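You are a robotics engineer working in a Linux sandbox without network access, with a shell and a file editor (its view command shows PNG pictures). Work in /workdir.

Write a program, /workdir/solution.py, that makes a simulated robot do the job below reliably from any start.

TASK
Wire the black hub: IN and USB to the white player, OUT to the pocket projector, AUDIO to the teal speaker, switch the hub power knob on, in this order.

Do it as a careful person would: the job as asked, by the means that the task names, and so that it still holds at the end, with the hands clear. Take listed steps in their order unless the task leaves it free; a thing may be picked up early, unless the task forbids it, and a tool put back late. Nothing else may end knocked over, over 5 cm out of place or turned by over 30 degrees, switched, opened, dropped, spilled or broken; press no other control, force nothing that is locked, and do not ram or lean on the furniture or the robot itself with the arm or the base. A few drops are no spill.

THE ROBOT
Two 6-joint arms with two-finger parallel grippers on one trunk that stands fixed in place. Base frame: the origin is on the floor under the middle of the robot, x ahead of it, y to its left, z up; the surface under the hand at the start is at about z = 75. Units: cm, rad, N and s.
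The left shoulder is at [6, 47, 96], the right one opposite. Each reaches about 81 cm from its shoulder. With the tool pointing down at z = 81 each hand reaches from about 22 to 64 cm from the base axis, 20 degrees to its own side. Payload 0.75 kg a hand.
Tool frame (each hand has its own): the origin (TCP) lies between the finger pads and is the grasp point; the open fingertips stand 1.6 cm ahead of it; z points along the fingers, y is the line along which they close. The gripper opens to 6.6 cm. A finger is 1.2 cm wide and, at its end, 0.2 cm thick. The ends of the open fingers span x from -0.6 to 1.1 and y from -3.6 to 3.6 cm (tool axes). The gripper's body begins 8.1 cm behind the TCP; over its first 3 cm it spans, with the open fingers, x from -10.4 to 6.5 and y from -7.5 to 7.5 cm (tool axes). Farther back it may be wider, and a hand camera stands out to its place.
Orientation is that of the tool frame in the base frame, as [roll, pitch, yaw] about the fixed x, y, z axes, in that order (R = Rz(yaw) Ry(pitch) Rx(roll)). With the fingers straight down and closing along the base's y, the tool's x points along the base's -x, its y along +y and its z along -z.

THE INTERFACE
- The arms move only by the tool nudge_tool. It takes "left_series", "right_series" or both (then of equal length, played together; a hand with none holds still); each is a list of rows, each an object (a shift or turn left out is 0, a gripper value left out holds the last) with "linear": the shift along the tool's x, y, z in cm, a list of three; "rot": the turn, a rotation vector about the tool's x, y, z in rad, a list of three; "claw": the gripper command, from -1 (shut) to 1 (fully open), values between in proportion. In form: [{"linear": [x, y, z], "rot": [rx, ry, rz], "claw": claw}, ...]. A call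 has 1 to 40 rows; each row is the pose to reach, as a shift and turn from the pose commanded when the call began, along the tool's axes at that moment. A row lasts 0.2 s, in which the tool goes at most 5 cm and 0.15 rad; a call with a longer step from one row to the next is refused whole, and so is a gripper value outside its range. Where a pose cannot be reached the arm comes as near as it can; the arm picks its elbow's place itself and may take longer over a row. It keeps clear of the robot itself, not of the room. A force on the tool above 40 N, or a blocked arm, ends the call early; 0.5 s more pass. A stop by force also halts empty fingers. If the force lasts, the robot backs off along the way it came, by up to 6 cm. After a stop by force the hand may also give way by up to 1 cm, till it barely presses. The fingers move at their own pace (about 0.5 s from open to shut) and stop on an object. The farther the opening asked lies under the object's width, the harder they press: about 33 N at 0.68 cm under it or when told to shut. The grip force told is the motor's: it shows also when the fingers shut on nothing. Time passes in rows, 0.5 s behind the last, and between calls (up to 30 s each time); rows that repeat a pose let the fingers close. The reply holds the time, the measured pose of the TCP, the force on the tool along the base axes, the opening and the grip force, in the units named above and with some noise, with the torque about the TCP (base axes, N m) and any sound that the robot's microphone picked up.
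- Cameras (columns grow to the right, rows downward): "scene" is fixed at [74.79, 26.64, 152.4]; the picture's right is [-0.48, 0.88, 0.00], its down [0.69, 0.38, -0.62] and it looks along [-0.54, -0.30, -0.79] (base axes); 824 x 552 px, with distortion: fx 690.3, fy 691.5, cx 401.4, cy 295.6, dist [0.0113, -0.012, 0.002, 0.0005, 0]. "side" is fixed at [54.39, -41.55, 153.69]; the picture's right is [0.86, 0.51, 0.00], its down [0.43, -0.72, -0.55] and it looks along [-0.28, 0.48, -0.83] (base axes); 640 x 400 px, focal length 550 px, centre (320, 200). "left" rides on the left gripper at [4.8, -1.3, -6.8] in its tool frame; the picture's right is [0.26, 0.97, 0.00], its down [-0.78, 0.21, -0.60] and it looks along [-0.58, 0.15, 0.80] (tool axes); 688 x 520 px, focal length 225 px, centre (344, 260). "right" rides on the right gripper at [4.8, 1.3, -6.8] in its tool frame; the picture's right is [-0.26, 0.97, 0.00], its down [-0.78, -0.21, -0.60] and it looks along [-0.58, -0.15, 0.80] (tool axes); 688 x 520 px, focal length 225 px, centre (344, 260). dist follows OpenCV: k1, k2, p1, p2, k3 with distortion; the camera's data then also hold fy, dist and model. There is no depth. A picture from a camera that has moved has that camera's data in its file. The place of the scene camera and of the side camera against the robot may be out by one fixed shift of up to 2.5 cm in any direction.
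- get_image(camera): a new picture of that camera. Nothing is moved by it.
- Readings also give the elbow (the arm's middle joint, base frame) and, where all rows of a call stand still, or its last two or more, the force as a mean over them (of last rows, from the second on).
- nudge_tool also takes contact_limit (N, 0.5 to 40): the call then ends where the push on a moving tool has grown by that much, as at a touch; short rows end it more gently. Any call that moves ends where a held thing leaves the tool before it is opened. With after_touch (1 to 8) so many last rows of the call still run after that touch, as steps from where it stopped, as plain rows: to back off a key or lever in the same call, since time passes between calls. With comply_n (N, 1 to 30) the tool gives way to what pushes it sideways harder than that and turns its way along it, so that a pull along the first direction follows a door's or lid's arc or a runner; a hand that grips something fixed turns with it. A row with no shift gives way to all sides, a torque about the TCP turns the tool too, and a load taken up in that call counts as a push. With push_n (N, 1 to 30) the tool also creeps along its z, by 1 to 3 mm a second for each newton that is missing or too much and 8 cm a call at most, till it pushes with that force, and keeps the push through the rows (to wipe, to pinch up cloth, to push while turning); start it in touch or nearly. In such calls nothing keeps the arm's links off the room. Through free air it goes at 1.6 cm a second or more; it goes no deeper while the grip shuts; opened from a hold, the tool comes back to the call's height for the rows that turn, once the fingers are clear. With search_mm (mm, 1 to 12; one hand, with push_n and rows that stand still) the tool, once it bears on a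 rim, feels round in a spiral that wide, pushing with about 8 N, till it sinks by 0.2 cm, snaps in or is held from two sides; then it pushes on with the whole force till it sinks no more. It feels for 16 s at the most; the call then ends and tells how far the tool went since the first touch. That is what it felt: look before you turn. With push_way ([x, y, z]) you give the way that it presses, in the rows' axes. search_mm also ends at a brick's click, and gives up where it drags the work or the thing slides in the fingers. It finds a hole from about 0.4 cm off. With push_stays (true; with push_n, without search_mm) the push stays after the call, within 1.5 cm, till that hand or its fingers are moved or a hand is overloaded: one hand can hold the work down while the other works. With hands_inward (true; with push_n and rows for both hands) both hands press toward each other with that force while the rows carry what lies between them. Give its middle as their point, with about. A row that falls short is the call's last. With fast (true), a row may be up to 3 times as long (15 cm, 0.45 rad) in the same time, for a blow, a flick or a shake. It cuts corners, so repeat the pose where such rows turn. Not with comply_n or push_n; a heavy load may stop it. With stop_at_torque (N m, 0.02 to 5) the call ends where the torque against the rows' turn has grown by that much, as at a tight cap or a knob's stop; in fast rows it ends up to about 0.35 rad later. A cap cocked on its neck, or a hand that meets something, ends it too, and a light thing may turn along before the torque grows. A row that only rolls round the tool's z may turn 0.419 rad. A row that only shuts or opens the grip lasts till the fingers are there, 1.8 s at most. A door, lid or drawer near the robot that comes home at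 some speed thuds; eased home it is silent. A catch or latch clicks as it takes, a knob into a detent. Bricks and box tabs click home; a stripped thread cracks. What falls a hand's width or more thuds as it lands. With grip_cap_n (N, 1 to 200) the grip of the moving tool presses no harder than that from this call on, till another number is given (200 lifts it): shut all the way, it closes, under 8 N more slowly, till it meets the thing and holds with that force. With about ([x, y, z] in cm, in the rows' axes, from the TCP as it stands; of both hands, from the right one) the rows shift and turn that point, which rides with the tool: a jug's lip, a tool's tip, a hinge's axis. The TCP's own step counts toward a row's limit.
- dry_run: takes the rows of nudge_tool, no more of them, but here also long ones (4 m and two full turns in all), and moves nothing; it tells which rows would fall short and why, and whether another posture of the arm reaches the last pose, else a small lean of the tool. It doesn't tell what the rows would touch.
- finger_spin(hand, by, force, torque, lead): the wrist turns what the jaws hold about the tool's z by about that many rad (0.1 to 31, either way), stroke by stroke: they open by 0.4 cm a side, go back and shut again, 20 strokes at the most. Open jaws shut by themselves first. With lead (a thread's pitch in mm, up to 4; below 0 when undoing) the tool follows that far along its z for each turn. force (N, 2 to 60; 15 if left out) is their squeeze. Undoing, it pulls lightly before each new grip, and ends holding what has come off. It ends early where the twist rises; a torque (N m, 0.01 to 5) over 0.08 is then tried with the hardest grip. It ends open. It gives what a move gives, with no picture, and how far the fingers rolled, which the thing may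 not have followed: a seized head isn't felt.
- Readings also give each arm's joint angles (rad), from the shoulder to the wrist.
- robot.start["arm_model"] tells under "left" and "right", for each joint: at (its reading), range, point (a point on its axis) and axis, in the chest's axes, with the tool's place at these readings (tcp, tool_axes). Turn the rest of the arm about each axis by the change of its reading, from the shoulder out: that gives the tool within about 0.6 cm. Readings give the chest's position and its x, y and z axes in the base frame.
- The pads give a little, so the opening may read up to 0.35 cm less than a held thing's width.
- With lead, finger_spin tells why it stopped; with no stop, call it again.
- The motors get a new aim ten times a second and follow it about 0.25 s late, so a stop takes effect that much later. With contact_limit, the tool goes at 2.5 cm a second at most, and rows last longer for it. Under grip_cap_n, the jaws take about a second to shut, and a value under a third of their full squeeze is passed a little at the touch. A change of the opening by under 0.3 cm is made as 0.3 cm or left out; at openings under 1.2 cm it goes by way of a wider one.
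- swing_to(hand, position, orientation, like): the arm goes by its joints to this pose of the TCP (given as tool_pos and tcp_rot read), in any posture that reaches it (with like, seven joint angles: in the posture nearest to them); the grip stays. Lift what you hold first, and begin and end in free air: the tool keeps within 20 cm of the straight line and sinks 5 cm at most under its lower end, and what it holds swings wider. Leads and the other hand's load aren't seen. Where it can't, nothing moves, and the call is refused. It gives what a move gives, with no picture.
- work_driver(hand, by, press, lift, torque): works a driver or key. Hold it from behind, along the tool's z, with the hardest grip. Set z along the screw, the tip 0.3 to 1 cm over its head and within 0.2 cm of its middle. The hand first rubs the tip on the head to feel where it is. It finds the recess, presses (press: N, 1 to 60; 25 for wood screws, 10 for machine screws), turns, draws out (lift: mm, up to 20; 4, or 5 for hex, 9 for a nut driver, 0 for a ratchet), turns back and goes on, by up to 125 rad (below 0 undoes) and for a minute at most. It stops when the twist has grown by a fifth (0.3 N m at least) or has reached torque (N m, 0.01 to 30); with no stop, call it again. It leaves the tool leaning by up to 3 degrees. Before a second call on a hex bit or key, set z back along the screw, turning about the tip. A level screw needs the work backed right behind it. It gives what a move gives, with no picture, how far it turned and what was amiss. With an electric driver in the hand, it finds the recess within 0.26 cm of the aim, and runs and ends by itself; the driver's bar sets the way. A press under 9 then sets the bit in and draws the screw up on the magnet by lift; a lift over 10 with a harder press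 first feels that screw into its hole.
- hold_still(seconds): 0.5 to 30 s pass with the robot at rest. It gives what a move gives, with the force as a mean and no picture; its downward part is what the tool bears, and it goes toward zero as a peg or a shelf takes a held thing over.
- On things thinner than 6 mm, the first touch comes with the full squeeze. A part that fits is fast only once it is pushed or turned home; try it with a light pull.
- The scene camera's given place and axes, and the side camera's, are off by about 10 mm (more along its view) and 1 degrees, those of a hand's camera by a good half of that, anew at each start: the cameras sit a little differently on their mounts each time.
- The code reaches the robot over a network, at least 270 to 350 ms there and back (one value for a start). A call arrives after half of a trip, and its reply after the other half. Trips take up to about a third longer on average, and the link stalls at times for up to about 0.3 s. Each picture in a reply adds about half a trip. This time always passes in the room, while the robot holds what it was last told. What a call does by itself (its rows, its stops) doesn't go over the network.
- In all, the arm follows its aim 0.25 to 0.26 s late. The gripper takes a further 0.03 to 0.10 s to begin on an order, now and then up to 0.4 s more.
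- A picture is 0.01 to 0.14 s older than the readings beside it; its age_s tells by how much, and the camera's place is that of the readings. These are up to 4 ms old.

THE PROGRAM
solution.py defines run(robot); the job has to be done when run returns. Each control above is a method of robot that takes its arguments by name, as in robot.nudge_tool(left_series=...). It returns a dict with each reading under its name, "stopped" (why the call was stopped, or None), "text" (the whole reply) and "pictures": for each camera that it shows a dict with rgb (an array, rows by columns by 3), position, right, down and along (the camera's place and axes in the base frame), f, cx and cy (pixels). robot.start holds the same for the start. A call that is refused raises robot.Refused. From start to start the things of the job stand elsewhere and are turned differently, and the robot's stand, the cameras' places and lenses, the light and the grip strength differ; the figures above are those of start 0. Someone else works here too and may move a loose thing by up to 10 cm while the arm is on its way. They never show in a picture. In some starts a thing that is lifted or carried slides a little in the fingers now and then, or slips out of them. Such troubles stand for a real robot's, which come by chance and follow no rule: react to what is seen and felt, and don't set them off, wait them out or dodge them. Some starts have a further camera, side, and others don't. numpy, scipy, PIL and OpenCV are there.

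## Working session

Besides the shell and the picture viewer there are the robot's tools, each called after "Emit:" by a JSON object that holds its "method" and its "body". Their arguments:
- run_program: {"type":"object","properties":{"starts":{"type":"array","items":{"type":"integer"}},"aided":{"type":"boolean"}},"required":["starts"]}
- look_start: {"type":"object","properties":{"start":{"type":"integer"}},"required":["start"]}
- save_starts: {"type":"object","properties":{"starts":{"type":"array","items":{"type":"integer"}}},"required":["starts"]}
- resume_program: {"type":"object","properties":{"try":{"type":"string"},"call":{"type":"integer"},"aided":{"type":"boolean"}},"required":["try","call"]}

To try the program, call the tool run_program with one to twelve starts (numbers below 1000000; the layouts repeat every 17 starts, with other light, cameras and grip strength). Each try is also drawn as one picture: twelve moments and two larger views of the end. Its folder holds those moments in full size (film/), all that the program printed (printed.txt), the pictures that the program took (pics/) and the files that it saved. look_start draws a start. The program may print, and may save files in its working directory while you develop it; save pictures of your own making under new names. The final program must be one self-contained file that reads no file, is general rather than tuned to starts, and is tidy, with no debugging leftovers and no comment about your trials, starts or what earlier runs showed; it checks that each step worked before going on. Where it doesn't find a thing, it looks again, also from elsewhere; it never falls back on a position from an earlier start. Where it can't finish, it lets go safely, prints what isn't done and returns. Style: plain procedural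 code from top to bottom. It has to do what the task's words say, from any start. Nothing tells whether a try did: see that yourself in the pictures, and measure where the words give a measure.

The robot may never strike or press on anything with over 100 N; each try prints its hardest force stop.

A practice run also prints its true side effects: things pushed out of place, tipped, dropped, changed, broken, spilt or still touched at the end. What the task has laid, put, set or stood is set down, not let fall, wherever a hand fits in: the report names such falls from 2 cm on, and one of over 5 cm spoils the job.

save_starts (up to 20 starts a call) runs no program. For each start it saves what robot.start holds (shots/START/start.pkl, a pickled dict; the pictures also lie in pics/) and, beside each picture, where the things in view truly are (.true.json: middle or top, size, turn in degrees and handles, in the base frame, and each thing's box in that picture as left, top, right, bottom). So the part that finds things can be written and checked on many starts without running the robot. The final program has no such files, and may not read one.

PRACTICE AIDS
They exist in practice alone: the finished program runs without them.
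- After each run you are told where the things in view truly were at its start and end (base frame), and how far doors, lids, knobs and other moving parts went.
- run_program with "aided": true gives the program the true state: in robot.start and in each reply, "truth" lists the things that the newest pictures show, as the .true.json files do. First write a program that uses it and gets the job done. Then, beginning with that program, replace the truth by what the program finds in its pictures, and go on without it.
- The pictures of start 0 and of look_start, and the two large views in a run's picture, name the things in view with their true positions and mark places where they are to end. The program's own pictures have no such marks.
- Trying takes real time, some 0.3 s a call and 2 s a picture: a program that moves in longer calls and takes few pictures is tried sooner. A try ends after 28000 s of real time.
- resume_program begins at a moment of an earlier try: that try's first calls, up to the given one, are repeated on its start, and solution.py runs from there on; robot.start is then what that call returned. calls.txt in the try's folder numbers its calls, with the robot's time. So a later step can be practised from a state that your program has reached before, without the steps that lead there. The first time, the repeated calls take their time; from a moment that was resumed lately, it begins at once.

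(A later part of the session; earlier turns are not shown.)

View /workdir/v/a.png

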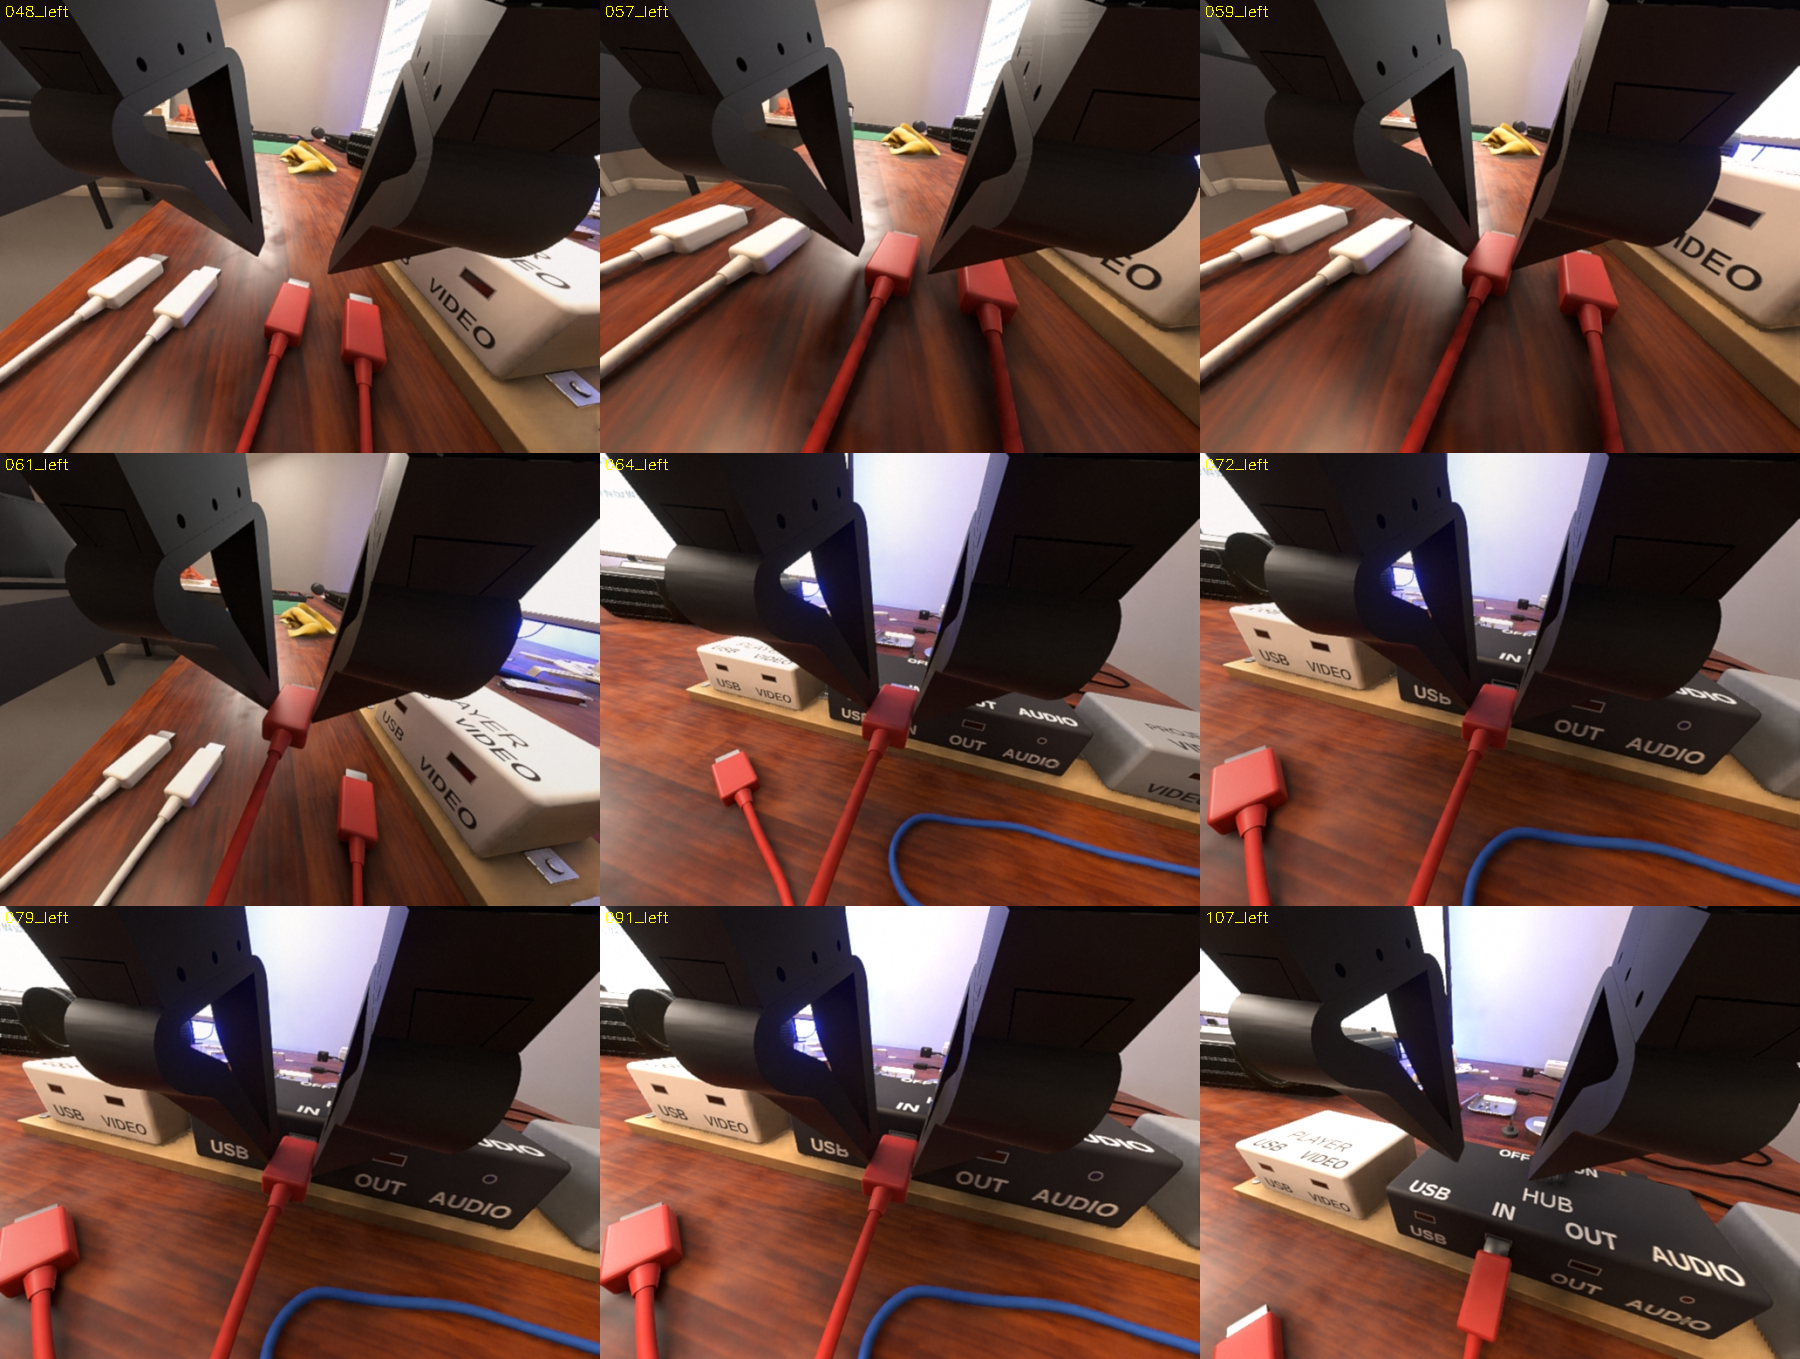

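```bash
cd /workdir; cat src/a_head.py src/b_arm.py
```

```text
"""Wire the hub to the player, the projector and the speaker, then switch it on.

All places are in the board frame (cm): x = 0 is the devices' socket face and x runs into
them, y = 0 is the hub's middle and y runs to the left, z = 0 is the table top.
"""
from types import SimpleNamespace

import cv2
import numpy as np
from scipy.spatial.transform import Rotation

HANDS = ("left", "right")
SIDE = {"left": 1, "right": -1}
OTHER = {"left": "right", "right": "left"}
X, Y, Z = np.eye(3)
TABLE_HEIGHT = 75.0
FULL_OPENING = 6.6

# Sockets: printed word, y, letter height, ink (1 light, -1 dark), height of the device.
SOCKETS = {
    "hub USB": ("USB", 7.5, 0.95, 1, 6.2),
    "hub IN": ("IN", 2.5, 0.95, 1, 6.2),
    "hub OUT": ("OUT", -2.5, 0.95, 1, 6.2),
    "hub AUDIO": ("AUDIO", -7.5, 0.88, 1, 6.2),
    "player USB": ("USB", 21.7, 0.95, -1, 6.2),
    "player VIDEO": ("VIDEO", 16.3, 0.9, -1, 6.2),
    "projector VIDEO": ("VIDEO", -17.5, 0.9, -1, 6.2),
    "speaker AUDIO": ("AUDIO", -30.53, 0.88, 1, 6.8),
}
SOCKET_Z = 4.6

S = SimpleNamespace()


class Trouble(Exception):
    """A step that could not be done."""


def turn(vector):
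    return cv2.Rodrigues(np.asarray(vector, float))[0]


def turn_of(matrix):
    return Rotation.from_matrix(matrix).as_rotvec()


def norm(vector):
    return float(np.linalg.norm(vector))


def wrap(angle):
    return (angle + np.pi) % (2 * np.pi) - np.pi


def tool_axes(heading=0.0, tilt=0.0, lean=0.0):
    """Fingers down, tilted ahead along the heading, the wrist leaning to its right."""
    return turn(heading * Z) @ turn(lean * X) @ turn(-tilt * Y) @ np.diag([-1.0, 1.0, -1.0])


# ---------------------------------------------------------------- arms

JOINTS = [0, 1, 3, 4, 5, 6]
# How far each joint stays behind its command when it rises, and when it falls (rad).
LAG_UP = np.array([3.0, 8.0, 10.0, 1.5, 2.0, 3.0]) / 1000
LAG_DOWN = np.array([-2.5, -19.0, -4.0, -2.0, -6.0, -3.0]) / 1000


def read_pose(reply, hand):
    return (np.array(reply[hand + "_tool_pos"], float),
            Rotation.from_euler("xyz", reply[hand + "_tcp_rot"]).as_matrix())


def load_arm(start, hand):
    model = start["arm_model"][hand]
    chest, axes = np.array(start["chest position"]), np.array(start["chest axes"]).T
    spin = np.array(model["axis"])[JOINTS] @ axes.T
    p, R = read_pose(start, hand)
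    picture = start["pictures"][hand]
    return SimpleNamespace(
        at=np.array(model["at"])[JOINTS], range=np.array(model["range"])[JOINTS],
        points=chest + np.array(model["point"])[JOINTS] @ axes.T,
        axes=spin / np.linalg.norm(spin, axis=1)[:, None], tcp=p, tool=R,
        eye=R.T @ (picture["position"] - p), eye_axes=R.T @ picture_axes(picture),
        q=np.array(model["at"])[JOINTS], command=(p, R), up=LAG_UP.copy(), down=LAG_DOWN.copy(),
        opening=start[hand + "_opening"], force=np.zeros(3))


def picture_axes(picture):
    return Rotation.from_matrix(np.array([picture[k] for k in ("right", "down", "along")]).T).as_matrix()


def forward(hand, q):
    """Tool pose, joint points and joint axes in the base frame."""
    arm = S.arm[hand]
    R, shift, points, axes = np.eye(3), np.zeros(3), [], []
    for point, axis, angle in zip(arm.points, arm.axes, q - arm.at):
        points.append(R @ point + shift)
        axes.append(R @ axis)
        R = R @ turn(axis * angle)
        shift = points[-1] - R @ point
    return R @ arm.tcp + shift, R @ arm.tool, np.array(points), np.array(axes)


def jacobian(point, points, axes):
    return np.vstack([np.cross(axes, point - points).T, axes.T])


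def inverse(hand, p, R, q):
    """Joint angles near q for a base frame pose; None where there are none."""
    for _ in range(40):
        now_p, now_R, points, axes = forward(hand, q)
        step = np.linalg.solve(jacobian(now_p, points, axes), np.r_[p - now_p, turn_of(R @ now_R.T)])
        size = np.abs(step).max()
        q = q + step * min(1.0, 0.35 / max(size, 1e-9))
        if size < 1e-4:
            return q
    return None


def errors_of(hand):
    """This arm's joint offsets and camera mount errors, as calibrated so far."""
    first = 4 + 12 * HANDS.index(hand)
    return S.fit[first:first + 6], S.fit[first + 6:first + 9], S.fit[first + 9:first + 12]


def to_board(p, R):
    back = turn(-S.fit[3] * Z)
    return back @ (p - S.fit[:3]), back @ R


def to_base(p, R):
    ahead = turn(S.fit[3] * Z)
    return ahead @ np.asarray(p, float) + S.fit[:3], ahead @ R


def tool_pose(hand, q=None):
    """Where the tool truly is, in the board frame."""
    q = S.arm[hand].q if q is None else q
    return to_board(*forward(hand, q + errors_of(hand)[0])[:2])


def joints_for(hand, p, R, near):
    offsets = errors_of(hand)[0]
    q = inverse(hand, *to_base(p, R), near + offsets)
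    if q is None:
        raise Trouble(f"the {hand} hand does not reach {np.round(p, 1)}")
    return q - offsets


def stretch(hand, p, R):
    """Distance from the shoulder to the wrist at this tool pose."""
    arm = S.arm[hand]
    p, R = to_base(p, R)
    return norm(p + R @ arm.tool.T @ (arm.points[4] - arm.tcp) - arm.points[1])


def take_readings(reply):
    for hand in HANDS:
        arm = S.arm[hand]
        angles = np.array(reply[hand + "_joint angles"])[JOINTS]
        q = inverse(hand, *read_pose(reply, hand), angles)
        arm.q = angles if q is None else q
        arm.opening = reply[hand + "_opening"]
        force = reply.get(hand + "_mean force", reply[hand + "_force"])
        arm.force = turn(-S.fit[3] * Z) @ force
    S.reply = reply


def send(hand, aims, opening=None, **options):
    """Play joint aims as rows; True if the call ran to its end."""
    arm = S.arm[hand]
    for first in range(0, len(aims), 40):
        p0, R0 = arm.command
        rows = []
        for q in aims[first:first + 40]:
            p, R = forward(hand, q)[:2]
            rows.append({"linear": (R0.T @ (p - p0)).tolist(), "rot": turn_of(R0.T @ R).tolist()})
        if opening is not None:
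            rows[0]["claw"] = float(np.clip(2 * opening / FULL_OPENING - 1, -1, 1))
        take_readings(S.robot.nudge_tool(**{hand + "_series": rows}, **options))
        arm.command = p, R
        if S.reply["stopped"]:
            arm.command = forward(hand, arm.q)[:2]
            return False
    return True


def commanded_joints(hand):
    arm = S.arm[hand]
    q = inverse(hand, *arm.command, arm.q)
    return arm.q if q is None else q


def aims_along(hand, poses, step):
    """Joint aims that lead the tool straight through the poses in spite of friction."""
    arm = S.arm[hand]
    (p0, R0), path = tool_pose(hand), [arm.q]
    for p, R in poses:
        shift, spin = np.asarray(p, float) - p0, turn_of(R @ R0.T)
        count = int(np.ceil(max(norm(shift) / step, norm(spin) / 0.1, 1e-6)))
        for k in range(1, count + 1):
            path.append(joints_for(hand, p0 + shift * k / count, turn(spin * k / count) @ R0, path[-1]))
        p0, R0 = np.asarray(p, float), R
    lag, aims, anchor = commanded_joints(hand) - arm.q, [], arm.q
    for before, q in zip(path, path[1:]):
        going = np.abs(q - anchor) > SLACK
        wanted = np.where(going, np.where(q > anchor, arm.up, arm.down), lag)
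        anchor = np.where(going, q, anchor)
        if not aims or np.abs(wanted - lag).max() > 0.012:
            aims.append((before + (q - before) * (0.5 if aims else 0.0)) + lag + 0.7 * (wanted - lag))
        lag = wanted
        aims.append(q + lag)
    return aims, path


SLACK = np.array([0.6, 0.5, 0.8, 2.0, 2.0, 4.0]) / 1000


def move(hand, poses, step=3.0, opening=None, rest=0, **options):
    aims, _ = aims_along(hand, poses, step)
    return send(hand, aims + aims[-1:] * rest, opening, **options)


def settle(hand, p, R, within=0.05, tries=7, step=0.6):
    """Creep to the pose, learning each joint's lag; returns the distance left."""
    arm = S.arm[hand]
    for _ in range(tries):
        now_p, now_R = tool_pose(hand)
        if norm(now_p - p) < within and norm(turn_of(R @ now_R.T)) < 0.012:
            break
        before = arm.q
        aims, path = aims_along(hand, [(p, R)], step)
        if not send(hand, aims):
            break
        way, lag = path[-1] - before, aims[-1] - arm.q
        moved = (arm.q - before) * np.sign(way) > 0.001
        lag = np.where(moved, lag, lag + np.clip(way, -0.003, 0.003) * 0.5)
        arm.up = np.where(way > SLACK, np.clip(lag, LAG_UP - 0.02, LAG_UP + 0.02), arm.up)
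        arm.down = np.where(way < -SLACK, np.clip(lag, LAG_DOWN - 0.025, LAG_DOWN + 0.02), arm.down)
        note("settle", hand, tool_pose(hand)[0] - p, "way", way * 1000, "got", (arm.q - before) * 1000, "lag", lag * 1000)
    return norm(tool_pose(hand)[0] - p)


def grip(hand, opening, **options):
    send(hand, [commanded_joints(hand)], opening, **options)
    return S.arm[hand].opening
```

```bash
cd /workdir; cat src/c_board.py src/x1.py src/dev.py
```

```text
# ---------------------------------------------------------------- the board's lettering

def arc(x, y, rx, ry, first, last):
    return [(x + rx * np.cos(a), y + ry * np.sin(a)) for a in np.radians(np.linspace(first, last, 13))]


# Bold letters, 100 units high: advance and pen strokes.
GLYPHS = {
    "A": (105, [[(11, -9), (50, 98), (55, 98), (94, -9)], [(28, 33), (77, 33)]]),
    "B": (105, [[(20, -9), (20, 109)], [(20, 92)] + arc(60, 72, 22, 20, 90, -90) + [(20, 52)],
                arc(62, 30, 26, 22, 90, -90) + [(20, 8)]]),
    "D": (105, [[(20, -9), (20, 109)], [(20, 92)] + arc(50, 50, 38, 42, 90, -90) + [(20, 8)]]),
    "E": (97, [[(20, -9), (20, 109)], [(20, 92), (80, 92)], [(20, 51), (76, 51)], [(20, 8), (83, 8)]]),
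    "F": (89, [[(20, -9), (20, 109)], [(20, 92), (76, 92)], [(20, 48), (74, 48)]]),
    "I": (40, [[(20, -9), (20, 109)]]),
    "N": (105, [[(19, -9), (19, 109)], [(86, -9), (86, 109)], [(22, 100), (83, 0)]]),
    "O": (113, [arc(56.5, 50, 40, 43, 0, 180) + arc(56.5, 50, 40, 43, 180, 360)]),
    "S": (97, [arc(48, 73, 30, 20, 15, 250) + arc(49, 28, 32, 21, 70, -168)]),
    "T": (89, [[(10, 92), (79, 92)], [(44.5, 92), (44.5, -9)]]),
    "U": (105, [[(19, 109)] + arc(52.5, 39, 33.5, 32, 180, 360) + [(86, 109)]]),
    "V": (97, [[(9, 109), (46, 3), (51, 3), (88, 109)]]),
}
MARGIN = 45


def make_label(word, middle, down, height, ink):
    """A printed word: its bitmap, the boxes round its letters and where its pixels lie."""
    width = sum(GLYPHS[letter][0] for letter in word) + 2 * MARGIN
    bitmap, x, letters = np.zeros((100 + 2 * MARGIN, width), np.uint8), MARGIN, []
    for letter in word:
        advance, strokes = GLYPHS[letter]
        for stroke in strokes:
            line = [((x + u - 0.5) * 8, (MARGIN + 99.5 - v) * 8) for u, v in stroke]
            cv2.polylines(bitmap, [np.int32(line)], False, 255, 17, cv2.LINE_AA, 3)
        if letter != "I":
            letters.append((x - 12, x + advance + 12))
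        x += advance
    bitmap[:MARGIN - 1] = bitmap[MARGIN + 101:] = 0
    axes = np.array([-Y, down]) * height / 100
    return SimpleNamespace(
        bitmap=cv2.GaussianBlur(np.float32(bitmap) * ink, (0, 0), 2), letters=letters,
        word=[(MARGIN - 20, width - MARGIN + 20)], axes=axes, facing=np.cross(down, -Y),
        corner=np.array(middle) - (np.array(bitmap.shape[::-1]) - 1) / 2 @ axes)


def make_labels():
    labels = [make_label("OFF", (6.665, 3.057, 6.2), -X, 0.923, 1),
              make_label("ON", (6.675, -2.716, 6.2), -X, 0.94, 1)]
    for word, y, height, ink, top in SOCKETS.values():
        labels.append(make_label(word, (0, y + 0.007, SOCKET_Z - 2), -Z, height, ink))
        narrow = 0.977 if word in ("USB", "OUT") else 1
        labels.append(make_label(word, (0.86, y + 0.01, top), -X, height * narrow, ink))
    return labels


def project(camera, points):
    local = (np.asarray(points, float) - camera.p) @ camera.R
    return local[..., :2] / np.maximum(local[..., 2:], 1e-3) * camera.f + camera.centre


def shifted(camera, change):
    return SimpleNamespace(**{**vars(camera), "p": camera.p + change[:3], "R": turn(change[3:]) @ camera.R})


def best_match(grey, template, mask, corner, reach):
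    """Score and sub-pixel shift of the masked template near its expected corner."""
    size, count = np.array(template.shape[::-1]), float(mask.sum())
    low, high = np.maximum(corner - reach, 0), np.minimum(corner + size + reach, grey.shape[::-1])
    if count < 45 or (high - low < size + 3).any():
        return 0, None
    window = grey[low[1]:high[1], low[0]:high[0]]
    window = window - window.mean()
    template = (template - (template * mask).sum() / count) * mask
    total = cv2.matchTemplate(window, mask, cv2.TM_CCORR)
    spread = cv2.matchTemplate(window * window, mask, cv2.TM_CCORR) - total ** 2 / count
    score = cv2.matchTemplate(window, template / (norm(template) + 1e-9), cv2.TM_CCORR)
    score /= np.sqrt(np.maximum(spread, 0) + 4 * count)
    _, best, _, (i, j) = cv2.minMaxLoc(score)
    if not (0 < i < score.shape[1] - 1 and 0 < j < score.shape[0] - 1):
        return 0, None
    z = score[j - 1:j + 2, i - 1:i + 2].astype(float)
    slope = np.array([z[1, 2] - z[1, 0], z[2, 1] - z[0, 1]]) / 2
    twist = (z[2, 2] + z[0, 0] - z[0, 2] - z[2, 0]) / 4
    bend = np.array([[z[1, 2] + z[1, 0] - 2 * z[1, 1], twist], [twist, z[2, 1] + z[0, 1] - 2 * z[1, 1]]])
    if np.linalg.det(bend) < 1e-5:
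        return 0, None
    return best, low - corner + [i, j] + np.clip(-np.linalg.solve(bend, slope), -1, 1)


def match_lettering(grey, camera, reach, whole_words, least):
    """Pairs of a point on the board and the pixel where its word or letter is seen, best first."""
    found = []
    for label in S.labels:
        rows, columns = label.bitmap.shape
        outline = np.float32([(0, 0), (columns - 1, 0), (columns - 1, rows - 1), (0, rows - 1)])
        points = label.corner + outline @ label.axes
        sight, pixels = camera.p - points.mean(0), project(camera, points)
        low, high = np.floor(pixels.min(0)).astype(int) - 3, np.ceil(pixels.max(0)).astype(int) + 4
        if (sight @ label.facing < 0.15 * norm(sight) or (high - low).max() > 400
                or ((points - camera.p) @ camera.R[:, 2]).min() < 2
                or (high < 0).any() or (low > grey.shape[::-1]).any()):
            continue
        warp = cv2.getPerspectiveTransform(outline, np.float32((pixels - low) * 3 + 1))
        drawn = cv2.warpPerspective(label.bitmap, warp, tuple((high - low) * 3))
        drawn = cv2.GaussianBlur(drawn, (0, 0), 2.2)[1::3, 1::3]
        for left, right in label.word if whole_words else label.letters:
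            top, bottom = MARGIN - 25, MARGIN + 125
            box = label.corner + np.array([(left, top), (right, top), (right, bottom), (left, bottom)]) @ label.axes
            quad = project(camera, box)
            a, b = np.floor(quad.min(0)).astype(int), np.ceil(quad.max(0)).astype(int) + 1
            template = drawn[a[1] - low[1]:b[1] - low[1], a[0] - low[0]:b[0] - low[0]]
            mask = cv2.fillConvexPoly(np.zeros(template.shape, np.float32), np.int32((quad - a) * 8), 1, 8, 3)
            score, shift = best_match(grey, template, mask, a, reach)
            if score > least:
                found.append((score, box.mean(0), project(camera, box.mean(0)) + shift))
    found.sort(key=lambda match: -match[0])
    return np.array([match[1] for match in found]), np.array([match[2] for match in found])


def pixel_jacobian(camera, points):
    """How the points' pixels change with the camera's shift and turn."""
    sight = points - camera.p
    local = sight @ camera.R
    rates = np.zeros((len(points), 2, 3))
    rates[:, 0, 0] = rates[:, 1, 1] = camera.f / local[:, 2]
    rates[:, :, 2] = -camera.f * local[:, :2] / local[:, 2:] ** 2
    rates = rates @ camera.R.T
    return np.concatenate([-rates, np.cross(rates, sight[:, None])], 2)


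def fit_camera(guess, trust, points, pixels, noise):
    """The camera pose that explains the matches, its information matrix and the pixel errors."""
    change = np.zeros(6)
    for k in range(10):
        camera = shifted(guess, change)
        miss, rates = pixels - project(camera, points), pixel_jacobian(camera, points)
        weight = 1 / (1 + (miss ** 2).sum(1) / (2 * noise * max(1, 2.0 ** (5 - k))) ** 2) / noise ** 2
        information = np.einsum("n,nij,nik->jk", weight, rates, rates)
        change += np.linalg.solve(information + trust, np.einsum("n,nij,ni->j", weight, rates, miss) - trust @ change)
    camera = shifted(guess, change)
    return camera, information, np.linalg.norm(pixels - project(camera, points), axis=1)


def register(rgb, guess, doubt):
    """True camera pose from the lettering, with its information matrix; None if too little shows."""
    grey = np.float32(rgb) @ np.float32([0.3, 0.5, 0.2])
    trust = np.linalg.inv(doubt)
    spread = np.sqrt(np.diag(doubt))
    reach = int(np.clip(3 * guess.f * (spread[:3].max() / max(guess.p[2], 10) + spread[3:].max()), 5, 130))
    best = (5 if reach < 12 else 11, None, None)
    for point, pixel in list(zip(*match_lettering(grey, guess, reach, True, 0.55)))[:8]:
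        camera = fit_camera(guess, trust, point[None], pixel[None], 1)[0]
        for near, words, least, noise in ((min(reach, 12), True, 0.6, 1.5), (4, True, 0.65, 0.7),
                                          (3, False, 0.75, 0.4), (2, False, 0.78, 0.2)):
            points, pixels = match_lettering(grey, camera, near, words, least)
            if not len(points):
                break
            camera, information, miss = fit_camera(guess, trust, points, pixels, noise)
        else:
            if (miss < 0.6).sum() > best[0]:
                best = (miss < 0.6).sum(), camera, information
        if best[1] is not None and (reach < 12 or best[0] > 24):
            break
    note("register", reach, best[0] if best[1] is not None else 0)
    return best[1:]


# ---------------------------------------------------------------- calibration

# Fitted: the board's place and turn; for each arm six joint offsets and its camera's shift and turn.
ARM_DOUBT = [0.012, 0.012, 0.012, 0.045, 0.045, 0.045, 0.5, 0.5, 0.5, 0.01, 0.01, 0.01]
FIT_DOUBT = np.array([10, 10, 1.0, 0.08] + 2 * ARM_DOUBT)
PICTURE_NOISE = np.diag(np.array([0.025] * 3 + [0.0012] * 3) ** 2)


def camera_at(hand, q):
    """The hand camera's pose in the board frame, and how it depends on the fitted values."""
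    arm = S.arm[hand]
    offsets, shift, spin = errors_of(hand)
    p, R, points, axes = forward(hand, q + offsets)
    eye = p + R @ (arm.eye + shift)
    rates, first = np.zeros((6, len(S.fit))), 4 + 12 * HANDS.index(hand)
    rates[:3, :3] = -np.eye(3)
    rates[:, 3] = -np.r_[np.cross(Z, eye - S.fit[:3]), Z]
    rates[:, first:first + 6] = jacobian(eye, points, axes)
    rates[:3, first + 6:first + 9] = rates[3:, first + 9:first + 12] = R
    return (*to_board(eye, R @ turn(spin) @ arm.eye_axes), np.kron(np.eye(2), turn(-S.fit[3] * Z)) @ rates)


def calibrate():
    """Fit the board's place and the arms' errors to all sightings of the lettering."""
    for _ in range(3):
        total, pull = np.diag(FIT_DOUBT ** -2.0), (S.guess - S.fit) / FIT_DOUBT ** 2
        for hand, q, camera, weight in S.sightings:
            p, R, rates = camera_at(hand, q)
            miss = np.r_[camera.p - p, turn_of(camera.R @ R.T)]
            if len(S.sightings) > 8:
                weight = weight / max(1, np.sqrt(miss @ weight @ miss / 20))
            total += rates.T @ weight @ rates
            pull += rates.T @ weight @ miss
        S.doubt = np.linalg.inv(total)
        S.fit = S.fit + S.doubt @ pull


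def look(hand, learn=True):
    """Take a picture; any lettering in it improves the calibration."""
    picture = S.robot.get_image(camera=hand)["pictures"][hand]
    arm = S.arm[hand]
    R = picture_axes(picture) @ arm.eye_axes.T
    q = inverse(hand, picture["position"] - R @ arm.eye, R, arm.q)
    arm.q = arm.q if q is None else q
    p, R, rates = camera_at(hand, arm.q)
    view = SimpleNamespace(p=p, R=R, f=picture["f"], centre=np.array([picture["cx"], picture["cy"]]),
                           rgb=picture["rgb"], hand=hand, q=arm.q, opening=arm.opening)
    seen, information = register(view.rgb, view, rates @ S.doubt @ rates.T + 16 * PICTURE_NOISE)
    view.true = seen
    if seen is not None:
        note("off", seen.p - p, np.degrees(turn_of(seen.R @ R.T)))
    if seen is not None and learn:
        weight = information @ np.linalg.inv(np.eye(6) + PICTURE_NOISE @ information)
        S.sightings.append((hand, arm.q, SimpleNamespace(p=seen.p, R=seen.R), weight))
        calibrate()
        view.p, view.R, _ = camera_at(hand, arm.q)
    keep(view)
    return view


def begin(robot):
    S.robot = robot
    S.arm = {hand: load_arm(robot.start, hand) for hand in HANDS}
    S.labels, S.sightings = make_labels(), []
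    S.guess = np.zeros(len(FIT_DOUBT))
    S.guess[:3] = 48, 0, TABLE_HEIGHT
    S.fit, S.doubt = S.guess.copy(), np.diag(FIT_DOUBT ** 2)

def park(hand):
    move(hand, [(to_board(np.array([24, 36 * SIDE[hand], 100.]), np.eye(3))[0], tool_axes(0, 0))])

def survey():
    for hand in HANDS:
        s = SIDE[hand]
        park(OTHER[hand])
        move(hand, [(to_board(np.array([42, 8 * s, 100.]), np.eye(3))[0], tool_axes(0, 0.3))], opening=2.0)
        look(hand)
        mid = 10 if s > 0 else -12
        for x, y, z, hd, tilt in ((-2, mid, 17, 0, .45), (-5, mid + 6 * s, 14, -.7 * s, .1), (-7, mid - 4*s, 13, .6 * s, .4), (-9, mid + 8*s, 12, 0, 0), (-3, mid + 8 * s, 12, 0, .5), (-3, mid - 3 * s, 12, -.3 * s, .5)):
            move(hand, [((x, y, z), tool_axes(hd, tilt))])
            look(hand)
        note('fit', S.fit[:4], np.degrees(errors_of(hand)[0]), errors_of(hand)[1], np.degrees(errors_of(hand)[2]))
        move(hand, [((-10, 15 * s, 20), tool_axes(0, 0))])

def true_plugs(colour):
    out = []
    for t in DEV.truth:
        if t['name'].startswith(colour) and t['name'].endswith('plug'):
            k = [u for u in S.robot.start['truth'] if 'knob' in u['name']][0]['centre']
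            out.append((np.array(t['centre']) - [k[0] - 5.15, k[1], 75], np.radians(t['yaw'] + 90), t))
    return out

def run(robot):
    begin(robot)
    survey()
    park('right')
    hand = 'left'; tilt = np.radians(25)
    move(hand, [((-10, 15, 14), tool_axes(0.6, 0.2))], opening=3.6); look(hand)
    c, hd, t = min(true_plugs('red'), key=lambda e: e[0][0])
    u = np.array([np.cos(hd), np.sin(hd), 0]); front = c + 1.75 * u
    R = tool_axes(hd, tilt)
    tip = np.array([0.3, 0, 1.15])
    p = front - 1.5 * u - R @ tip; p[2] = 2.1
    move(hand, [(p + 4 * Z, R)]); look(hand)
    settle(hand, p + 1.5 * Z, R, .1); look(hand)
    settle(hand, p, R, .05); look(hand); note('F', S.arm[hand].force)
    note('grip', grip(hand, 0)); look(hand); note('F', S.arm[hand].force, [e[:2] for e in true_plugs('red')])
    p, R = tool_pose(hand)
    front_t = R.T @ (front - p); axes_t = R.T @ turn(hd * Z)
    note('front in tool', front_t)
    move(hand, [(p + 6 * Z, R)], step=1.5); look(hand)
    Rg = axes_t.T
    goal = np.array([0, 2.5, 4.6]) - Rg @ front_t
    move(hand, [(goal + [-4, 0, 4], Rg)], step=2); look(hand); robot.get_image(camera='scene')
    move(hand, [(goal + [-3, 0, 0.3], Rg)], step=1); look(hand)
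    settle(hand, goal + [-1.2, 0, 0], Rg); look(hand, False)
    note([e[2] for e in true_plugs('red')])
    for k in range(12):
        aim = goal + [-0.9 + .3 * k, 0, 0]
        arm = S.arm[hand]
        q = joints_for(hand, aim, Rg, arm.q); d = joints_for(hand, aim + .1 * X, Rg, q) - q
        send(hand, [q + np.where(d > 0, arm.up, arm.down)] * 3)
        v = look(hand, False)
        p, R = tool_pose(hand)
        note('push', aim - goal, 'at', p - goal, np.degrees(turn_of(R @ Rg.T)), 'F', arm.force, 'e', 1000 * (commanded_joints(hand) - arm.q), [e[0] for e in true_plugs('red')])
        if arm.force[0] < -28: break
    robot.get_image(camera='side')
    move(hand, [tool_pose(hand)])
    grip(hand, 3.6); look(hand)
    p, R = tool_pose(hand)
    move(hand, [(p + 6 * Z, R)], step=1.5); look(hand); robot.get_image(camera='scene')
    note([e[2] for e in true_plugs('red')])

# ---- development only
import pickle, traceback, time
DEV = SimpleNamespace(lines=[], views=[], calls=[], n=0, truth=None, t=0)
def fmt(a):
    if isinstance(a, (np.ndarray, list, tuple)):
        try: return '[' + ' '.join(('%.2f' % v).rstrip('0').rstrip('.') for v in np.ravel(a)) + ']'
        except Exception: return str(a)
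    if isinstance(a, (float, np.floating)): return '%.2f' % a
    return str(a)
def note(*a):
    DEV.lines.append('%d %.0fs ' % (DEV.n, DEV.t) + ' '.join(fmt(x) for x in a))
def keep(view):
    d = {k: v for k, v in vars(view).items() if k not in ('rgb', 'true')}
    d.update(n=DEV.n, tool=tool_pose(view.hand), truth=DEV.truth, fit=S.fit.copy(), tag=getattr(DEV, 'tag', ''),
             true=None if view.true is None else (view.true.p, view.true.R))
    DEV.views.append(d)
class Spy:
    def __init__(s, robot): s.r = robot; s.start = robot.start; s.Refused = robot.Refused; DEV.truth = robot.start.get('truth')
    def __getattr__(s, name):
        def call(**kw):
            r = getattr(s.r, name)(**kw)
            DEV.n += 1; DEV.t = r.get('time_s', DEV.t)
            if r.get('truth'): DEV.truth = r['truth']
            DEV.calls.append((name, kw, {k: v for k, v in r.items() if k != 'pictures'}))
            if r.get('stopped'): note('STOPPED', r['stopped'])
            for l in r['text'].split('\n'):
                if not l.startswith(('left_', 'right_', 'chest', 'time_s', 'taken', 'left joints', 'right joints')): note('TEXT', l)
            return r
        return call
_run = run
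def run(robot):
    t = time.process_time()
    try: _run(Spy(robot))
    except Exception:
        note(traceback.format_exc()); print(traceback.format_exc()[-600:])
    finally:
        open('notes.txt', 'w').write('\n'.join(DEV.lines) + '\n')
        pickle.dump(dict(views=DEV.views, calls=DEV.calls, start={k: v for k, v in robot.start.items() if k != 'pictures'},
                         arm={h: vars(a) for h, a in S.arm.items()}, fit=S.fit), open('dev.pkl', 'wb'))
        print('cpu %.0f' % (time.process_time() - t), ' ' * getattr(DEV, 'pad', 0))
```

```bash
cd /workdir; ls runs; grep -n -E "push|front in|grip|F " runs/004_start0/notes.txt | cut -c1-330; cat runs/004_start0/calls.txt | tail -45 | cut -c1-160
```

```text
002_start0
003_start0
003_start11
003_start3
004_start0
41:44 74s F [2.5 -3.6 -2.1]
42:45 76s grip 1.89
44:46 76s F [1.99 -2.19 -0.9] [(array([-4.85, 16.7 ,  0.6 ]), np.float64(1.1868238913561442)), (array([-8.85, 18.3 ,  0.6 ]), np.float64(1.2042771838760873))]
45:46 76s front in tool [-0.82 -0.06 2.02]
60:59 93s push [-0.9 0 0] at [-1.08 0.03 -0.07] [0.41 0.15 0.03] F [-2.06 2.36 0.75] e [-3.54 4.64 -1.24 -3.82 -3.16 2.23] [-7.45 12.8 0.6 -2.85 2.6 4.5]
63:61 95s push [-0.6 0 0] at [-0.9 -0.04 -0.09] [0.5 0.14 -0.16] F [-3.94 3.66 1.13] e [-6.27 4.99 -2.63 -2.74 -3.21 2.39] [-7.45 12.8 0.6 -2.65 2.5 4.5]
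66:63 97s push [-0.3 0 0] at [-0.8 -0.14 -0.09] [0.63 0.33 -0.08] F [-6.43 5.82 2.29] e [-10.16 4.13 0.02 -5.28 -10.1 0.75] [-7.45 12.8 0.6 -2.55 2.4 4.5]
69:65 99s push [-0 0 0] at [-0.78 -0.16 -0.11] [0.74 0.48 -0.22] F [-8.58 7.05 3.42] e [-14.23 7.99 -7.33 -5.95 -10.11 -0.71] [-7.45 12.8 0.6 -2.55 2.4 4.5]
72:67 101s push [0.3 0 0] at [-0.78 -0.19 -0.09] [0.82 0.7 0.12] F [-11.39 9.28 4.56] e [-18.88 10.43 -10.38 -7.6 -16.37 -8.85] [-7.45 12.8 0.6 -2.55 2.4 4.5]
75:69 103s push [0.6 0 0] at [-0.74 -0.23 -0.11] [0.98 0.97 0.55] F [-16.86 14.4 9.2] e [-23.31 10.22 -9.37 -9.76 -25.75 -16.9] [-7.45 12.8 0.6 -2.45 2.4 4.5]
78:71 105s push [0.9 0 0] at [-0.71 -0.24 -0.11] [1.13 1.22 0.74] F [-19.37 16.14 10.68] e [-27.21 12.42 -12.32 -11.89 -31.76 -21.19] [-7.45 12.8 0.6 -2.45 2.4 4.5]
81:73 107s push [1.2 0 0] at [-0.66 -0.26 -0.3] [1.54 1.59 0.67] F [-23.02 19.58 12.08] e [-30.74 9.36 -11.61 -14.76 -38.95 -19.39] [-7.45 12.8 0.6 -2.45 2.4 4.3]
84:75 109s push [1.5 0 0] at [-0.63 -0.25 -0.56] [1.77 1.92 0.69] F [-24.01 19.93 11.08] e [-33.96 7.54 -16.1 -16.48 -40.28 -21.96] [-7.45 12.8 0.6 -2.45 2.4 4.1]
87:77 111s push [1.8 0 0] at [-0.52 -0.24 -0.82] [1.91 2.24 0.69] F [-24.57 20.2 8.69] e [-35.4 4.67 -18.91 -19.25 -40.05 -22.47] [-7.45 12.8 0.6 -2.45 2.4 3.8]
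90:79 113s push [2.1 0 0] at [-0.44 -0.26 -1.04] [2.05 2.5 0.76] F [-25.84 21.28 8.18] e [-38.18 2.59 -21.77 -20.59 -40.92 -25.8] [-7.45 12.8 0.6 -2.35 2.4 3.6]
93:81 116s push [2.4 0 0] at [-0.36 -0.25 -1.21] [2.16 2.79 0.81] F [-26.76 21.56 6.16] e [-40.4 2.48 -26.23 -22.8 -41.63 -28.04] [-7.45 12.8 0.6 -2.25 2.4 3.4]
44 74.9 s get_image
45 76.3 s nudge_tool
46 76.6 s get_image
47 78.7 s nudge_tool
48 79.0 s get_image
49 82.7 s nudge_tool
50 83.0 s get_image
51 83.7 s get_image
52 85.7 s nudge_tool
53 86.0 s get_image
54 88.1 s nudge_tool
55 89.4 s nudge_tool
56 90.6 s nudge_tool
57 91.0 s get_image
58 92.7 s nudge_tool
59 93.1 s get_image
60 94.8 s nudge_tool
61 95.1 s get_image
62 96.8 s nudge_tool
63 97.2 s get_image
64 98.9 s nudge_tool
65 99.3 s get_image
66 101.0 s nudge_tool
67 101.3 s get_image
68 103.0 s nudge_tool
69 103.3 s get_image
70 105.0 s nudge_tool
71 105.4 s get_image
72 107.0 s nudge_tool
73 107.3 s get_image
74 109.2 s nudge_tool
75 109.6 s get_image
76 111.3 s nudge_tool
77 111.7 s get_image
78 113.4 s nudge_tool
79 113.7 s get_image
80 115.5 s nudge_tool
81 115.8 s get_image
82 116.4 s get_image
83 117.8 s nudge_tool
84 119.1 s nudge_tool
85 119.4 s get_image
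86 121.5 s nudge_tool
87 121.9 s get_image
88 122.5 s get_image
```

```bash
cd /workdir; python3 -c "
import pickle
d=pickle.load(open('runs/004_start0/dev.pkl','rb'))
n,kw,r=d['calls'][70]
print(n,kw); print({k:v for k,v in r.items() if k not in('truth',)})
print(d['start']['truth'][:30])
print(d['start']['arm_model'])
"
```

```text
get_image {'camera': 'left'}
{'stopped': None, 'text': 'taken', 'taken': ''}
[{'name': 'red video lead', 'centre': [35.3, 9.6, 75.3], 'corners': [[41.1, 18.5, 75.6], [37.2, 20.0, 75.6], [30.4, 1.6, 75.2], [33.6, 1.2, 75.2]], 'top_z': 75.6}, {'name': 'red video plug', 'centre': [42.0, 20.7, 75.6], 'size': [2.0, 1.2, 5.3], 'yaw': -22.0, 'tilt': 90, 'foot_top_z': [75.0, 76.2]}, {'name': 'red video plug', 'centre': [38.1, 22.3, 75.6], 'size': [2.0, 1.2, 5.3], 'yaw': -22.0, 'tilt': 90, 'foot_top_z': [75.0, 76.2]}, {'name': 'white power lead', 'centre': [25.7, 12.5, 75.2], 'corners': [[31.3, 21.5, 75.6], [27.4, 23.0, 75.5], [21.2, 4.6, 75.0], [24.0, 3.4, 75.2]], 'top_z': 75.6}, {'name': 'white power plug', 'centre': [32.2, 23.8, 75.5], 'size': [1.7, 1.1, 5.3], 'yaw': -21.0, 'tilt': 90, 'foot_top_z': [75.0, 76.1]}, {'name': 'white power plug', 'centre': [28.2, 25.3, 75.5], 'size': [1.7, 1.1, 5.3], 'yaw': -21.0, 'tilt': 90, 'foot_top_z': [75.0, 76.1]}, {'name': 'blue video lead', 'centre': [40.1, -4.0, 75.3], 'corners': [[43.0, -14.2, 75.6], [40.7, 4.9, 75.2], [37.8, 5.0, 75.2], [38.8, -14.6, 75.6]], 'top_z': 75.6}, {'name': 'blue video plug', 'centre': [43.2, -16.7, 75.6], 'size': [2.0, 1.2, 5.3], 'yaw': -176.0, 'tilt': 90, 'foot_top_z': [75.0, 76.2]}, {'name': 'blue video plug', 'centre': [39.0, -17.0, 75.6], 'size': [2.0, 1.2, 5.3], 'yaw': -176.0, 'tilt': 90, 'foot_top_z': [75.0, 76.2]}, {'name': 'green audio lead', 'centre': [26.8, -8.6, 75.3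], 'corners': [[32.5, -17.5, 75.6], [25.3, -0.1, 75.2], [22.1, -1.2, 75.2], [28.6, -19.0, 75.6]], 'top_z': 75.6}, {'name': 'green audio plug', 'centre': [33.5, -20.1, 75.6], 'size': [1.2, 1.2, 5.8], 'yaw': -159.0, 'tilt': 90, 'foot_top_z': [75.0, 76.2]}, {'name': 'green audio plug', 'centre': [29.6, -21.6, 75.6], 'size': [1.2, 1.2, 5.8], 'yaw': -159.0, 'tilt': 90, 'foot_top_z': [75.0, 76.2]}, {'name': 'hub power knob', 'centre': [52.0, 4.0, 82.0], 'handles': [[52.0, 4.0, 82.1]], 'moves': 'turns', 'axis': [0.0, 0.0, -1.0], 'pivot': [52.0, 4.0, 81.2], 'now': 0.0, 'shut_open': [0.0, 90.0]}, {'name': 'video lead plug', 'centre': [62.0, -7.0, 75.5], 'size': [1.9, 1.0, 3.1], 'yaw': 0.0, 'tilt': 90, 'foot_top_z': [75.0, 75.9]}]
{'left': {'at': [0.89274, 0.21502, 0.0, 1.33971, -0.0007, 1.60151, 0.88907], 'range': [[-3.05433, 3.05433], [-1.81514, 1.22173], [0.0, 0.0], [0.03491, 3.10669], [-3.05433, 3.05433], [-1.8326, 2.19911], [-3.05433, 3.05433]], 'point': [[6.0, 47.0, -4.8], [6.0, 47.0, 0.0], [6.0, 47.0, 0.0], [13.66, 37.49, 28.04], [26.21, 21.91, 28.36], [32.48, 14.13, 28.52], [32.39, 14.25, 18.05]], 'axis': [[0.0, 0.0, -1.0], [0.7788, 0.6273, 0.0], [0.0, 0.0, 0.0], [0.7788, 0.6273, 0.0], [-0.6273, 0.7786, -0.0161], [0.7787, 0.6273, 0.0006], [0.0086, -0.0117, 0.9999]], 'slides': [False, False, False, False, False, False, False], 'tcp': [32.32, 14.36, 8.55], 'tool_axes': [[-1.0, 0.0028, 0.0079], [0.0029, 0.9999, 0.0117], [-0.0078, 0.0117, -0.9999]]}, 'right': {'at': [0.92101, 0.35762, 0.0, 1.13237, 0.00349, 1.66731, 0.91473], 'range': [[-3.05433, 3.05433], [-1.81514, 1.22173], [0.0, 0.0], [0.03491, 3.10669], [-3.05433, 3.05433], [-1.8326, 2.19911], [-3.05433, 3.05433]], 'point': [[6.0, -47.0, -4.81], [6.0, -47.0, 0.0], [6.0, -47.0, 0.0], [15.73, -34.2, 26.02], [27.79, -18.32,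 27.63], [33.82, -10.39, 28.44], [33.69, -10.5, 17.97]], 'axis': [[0.0, 0.0, 1.0], [-0.7962, 0.605, 0.0], [0.0, 0.0, 0.0], [-0.7962, 0.605, 0.0], [0.603, 0.7936, 0.0807], [-0.7964, 0.6048, 0.0035], [-0.0123, -0.0105, -0.9999]], 'slides': [False, False, False, False, False, False, False], 'tcp': [33.58, -10.6, 8.47], 'tool_axes': [[-0.9999, -0.0057, 0.0116], [-0.0058, 0.9999, -0.0104], [-0.0115, -0.0105, -0.9999]]}}
```

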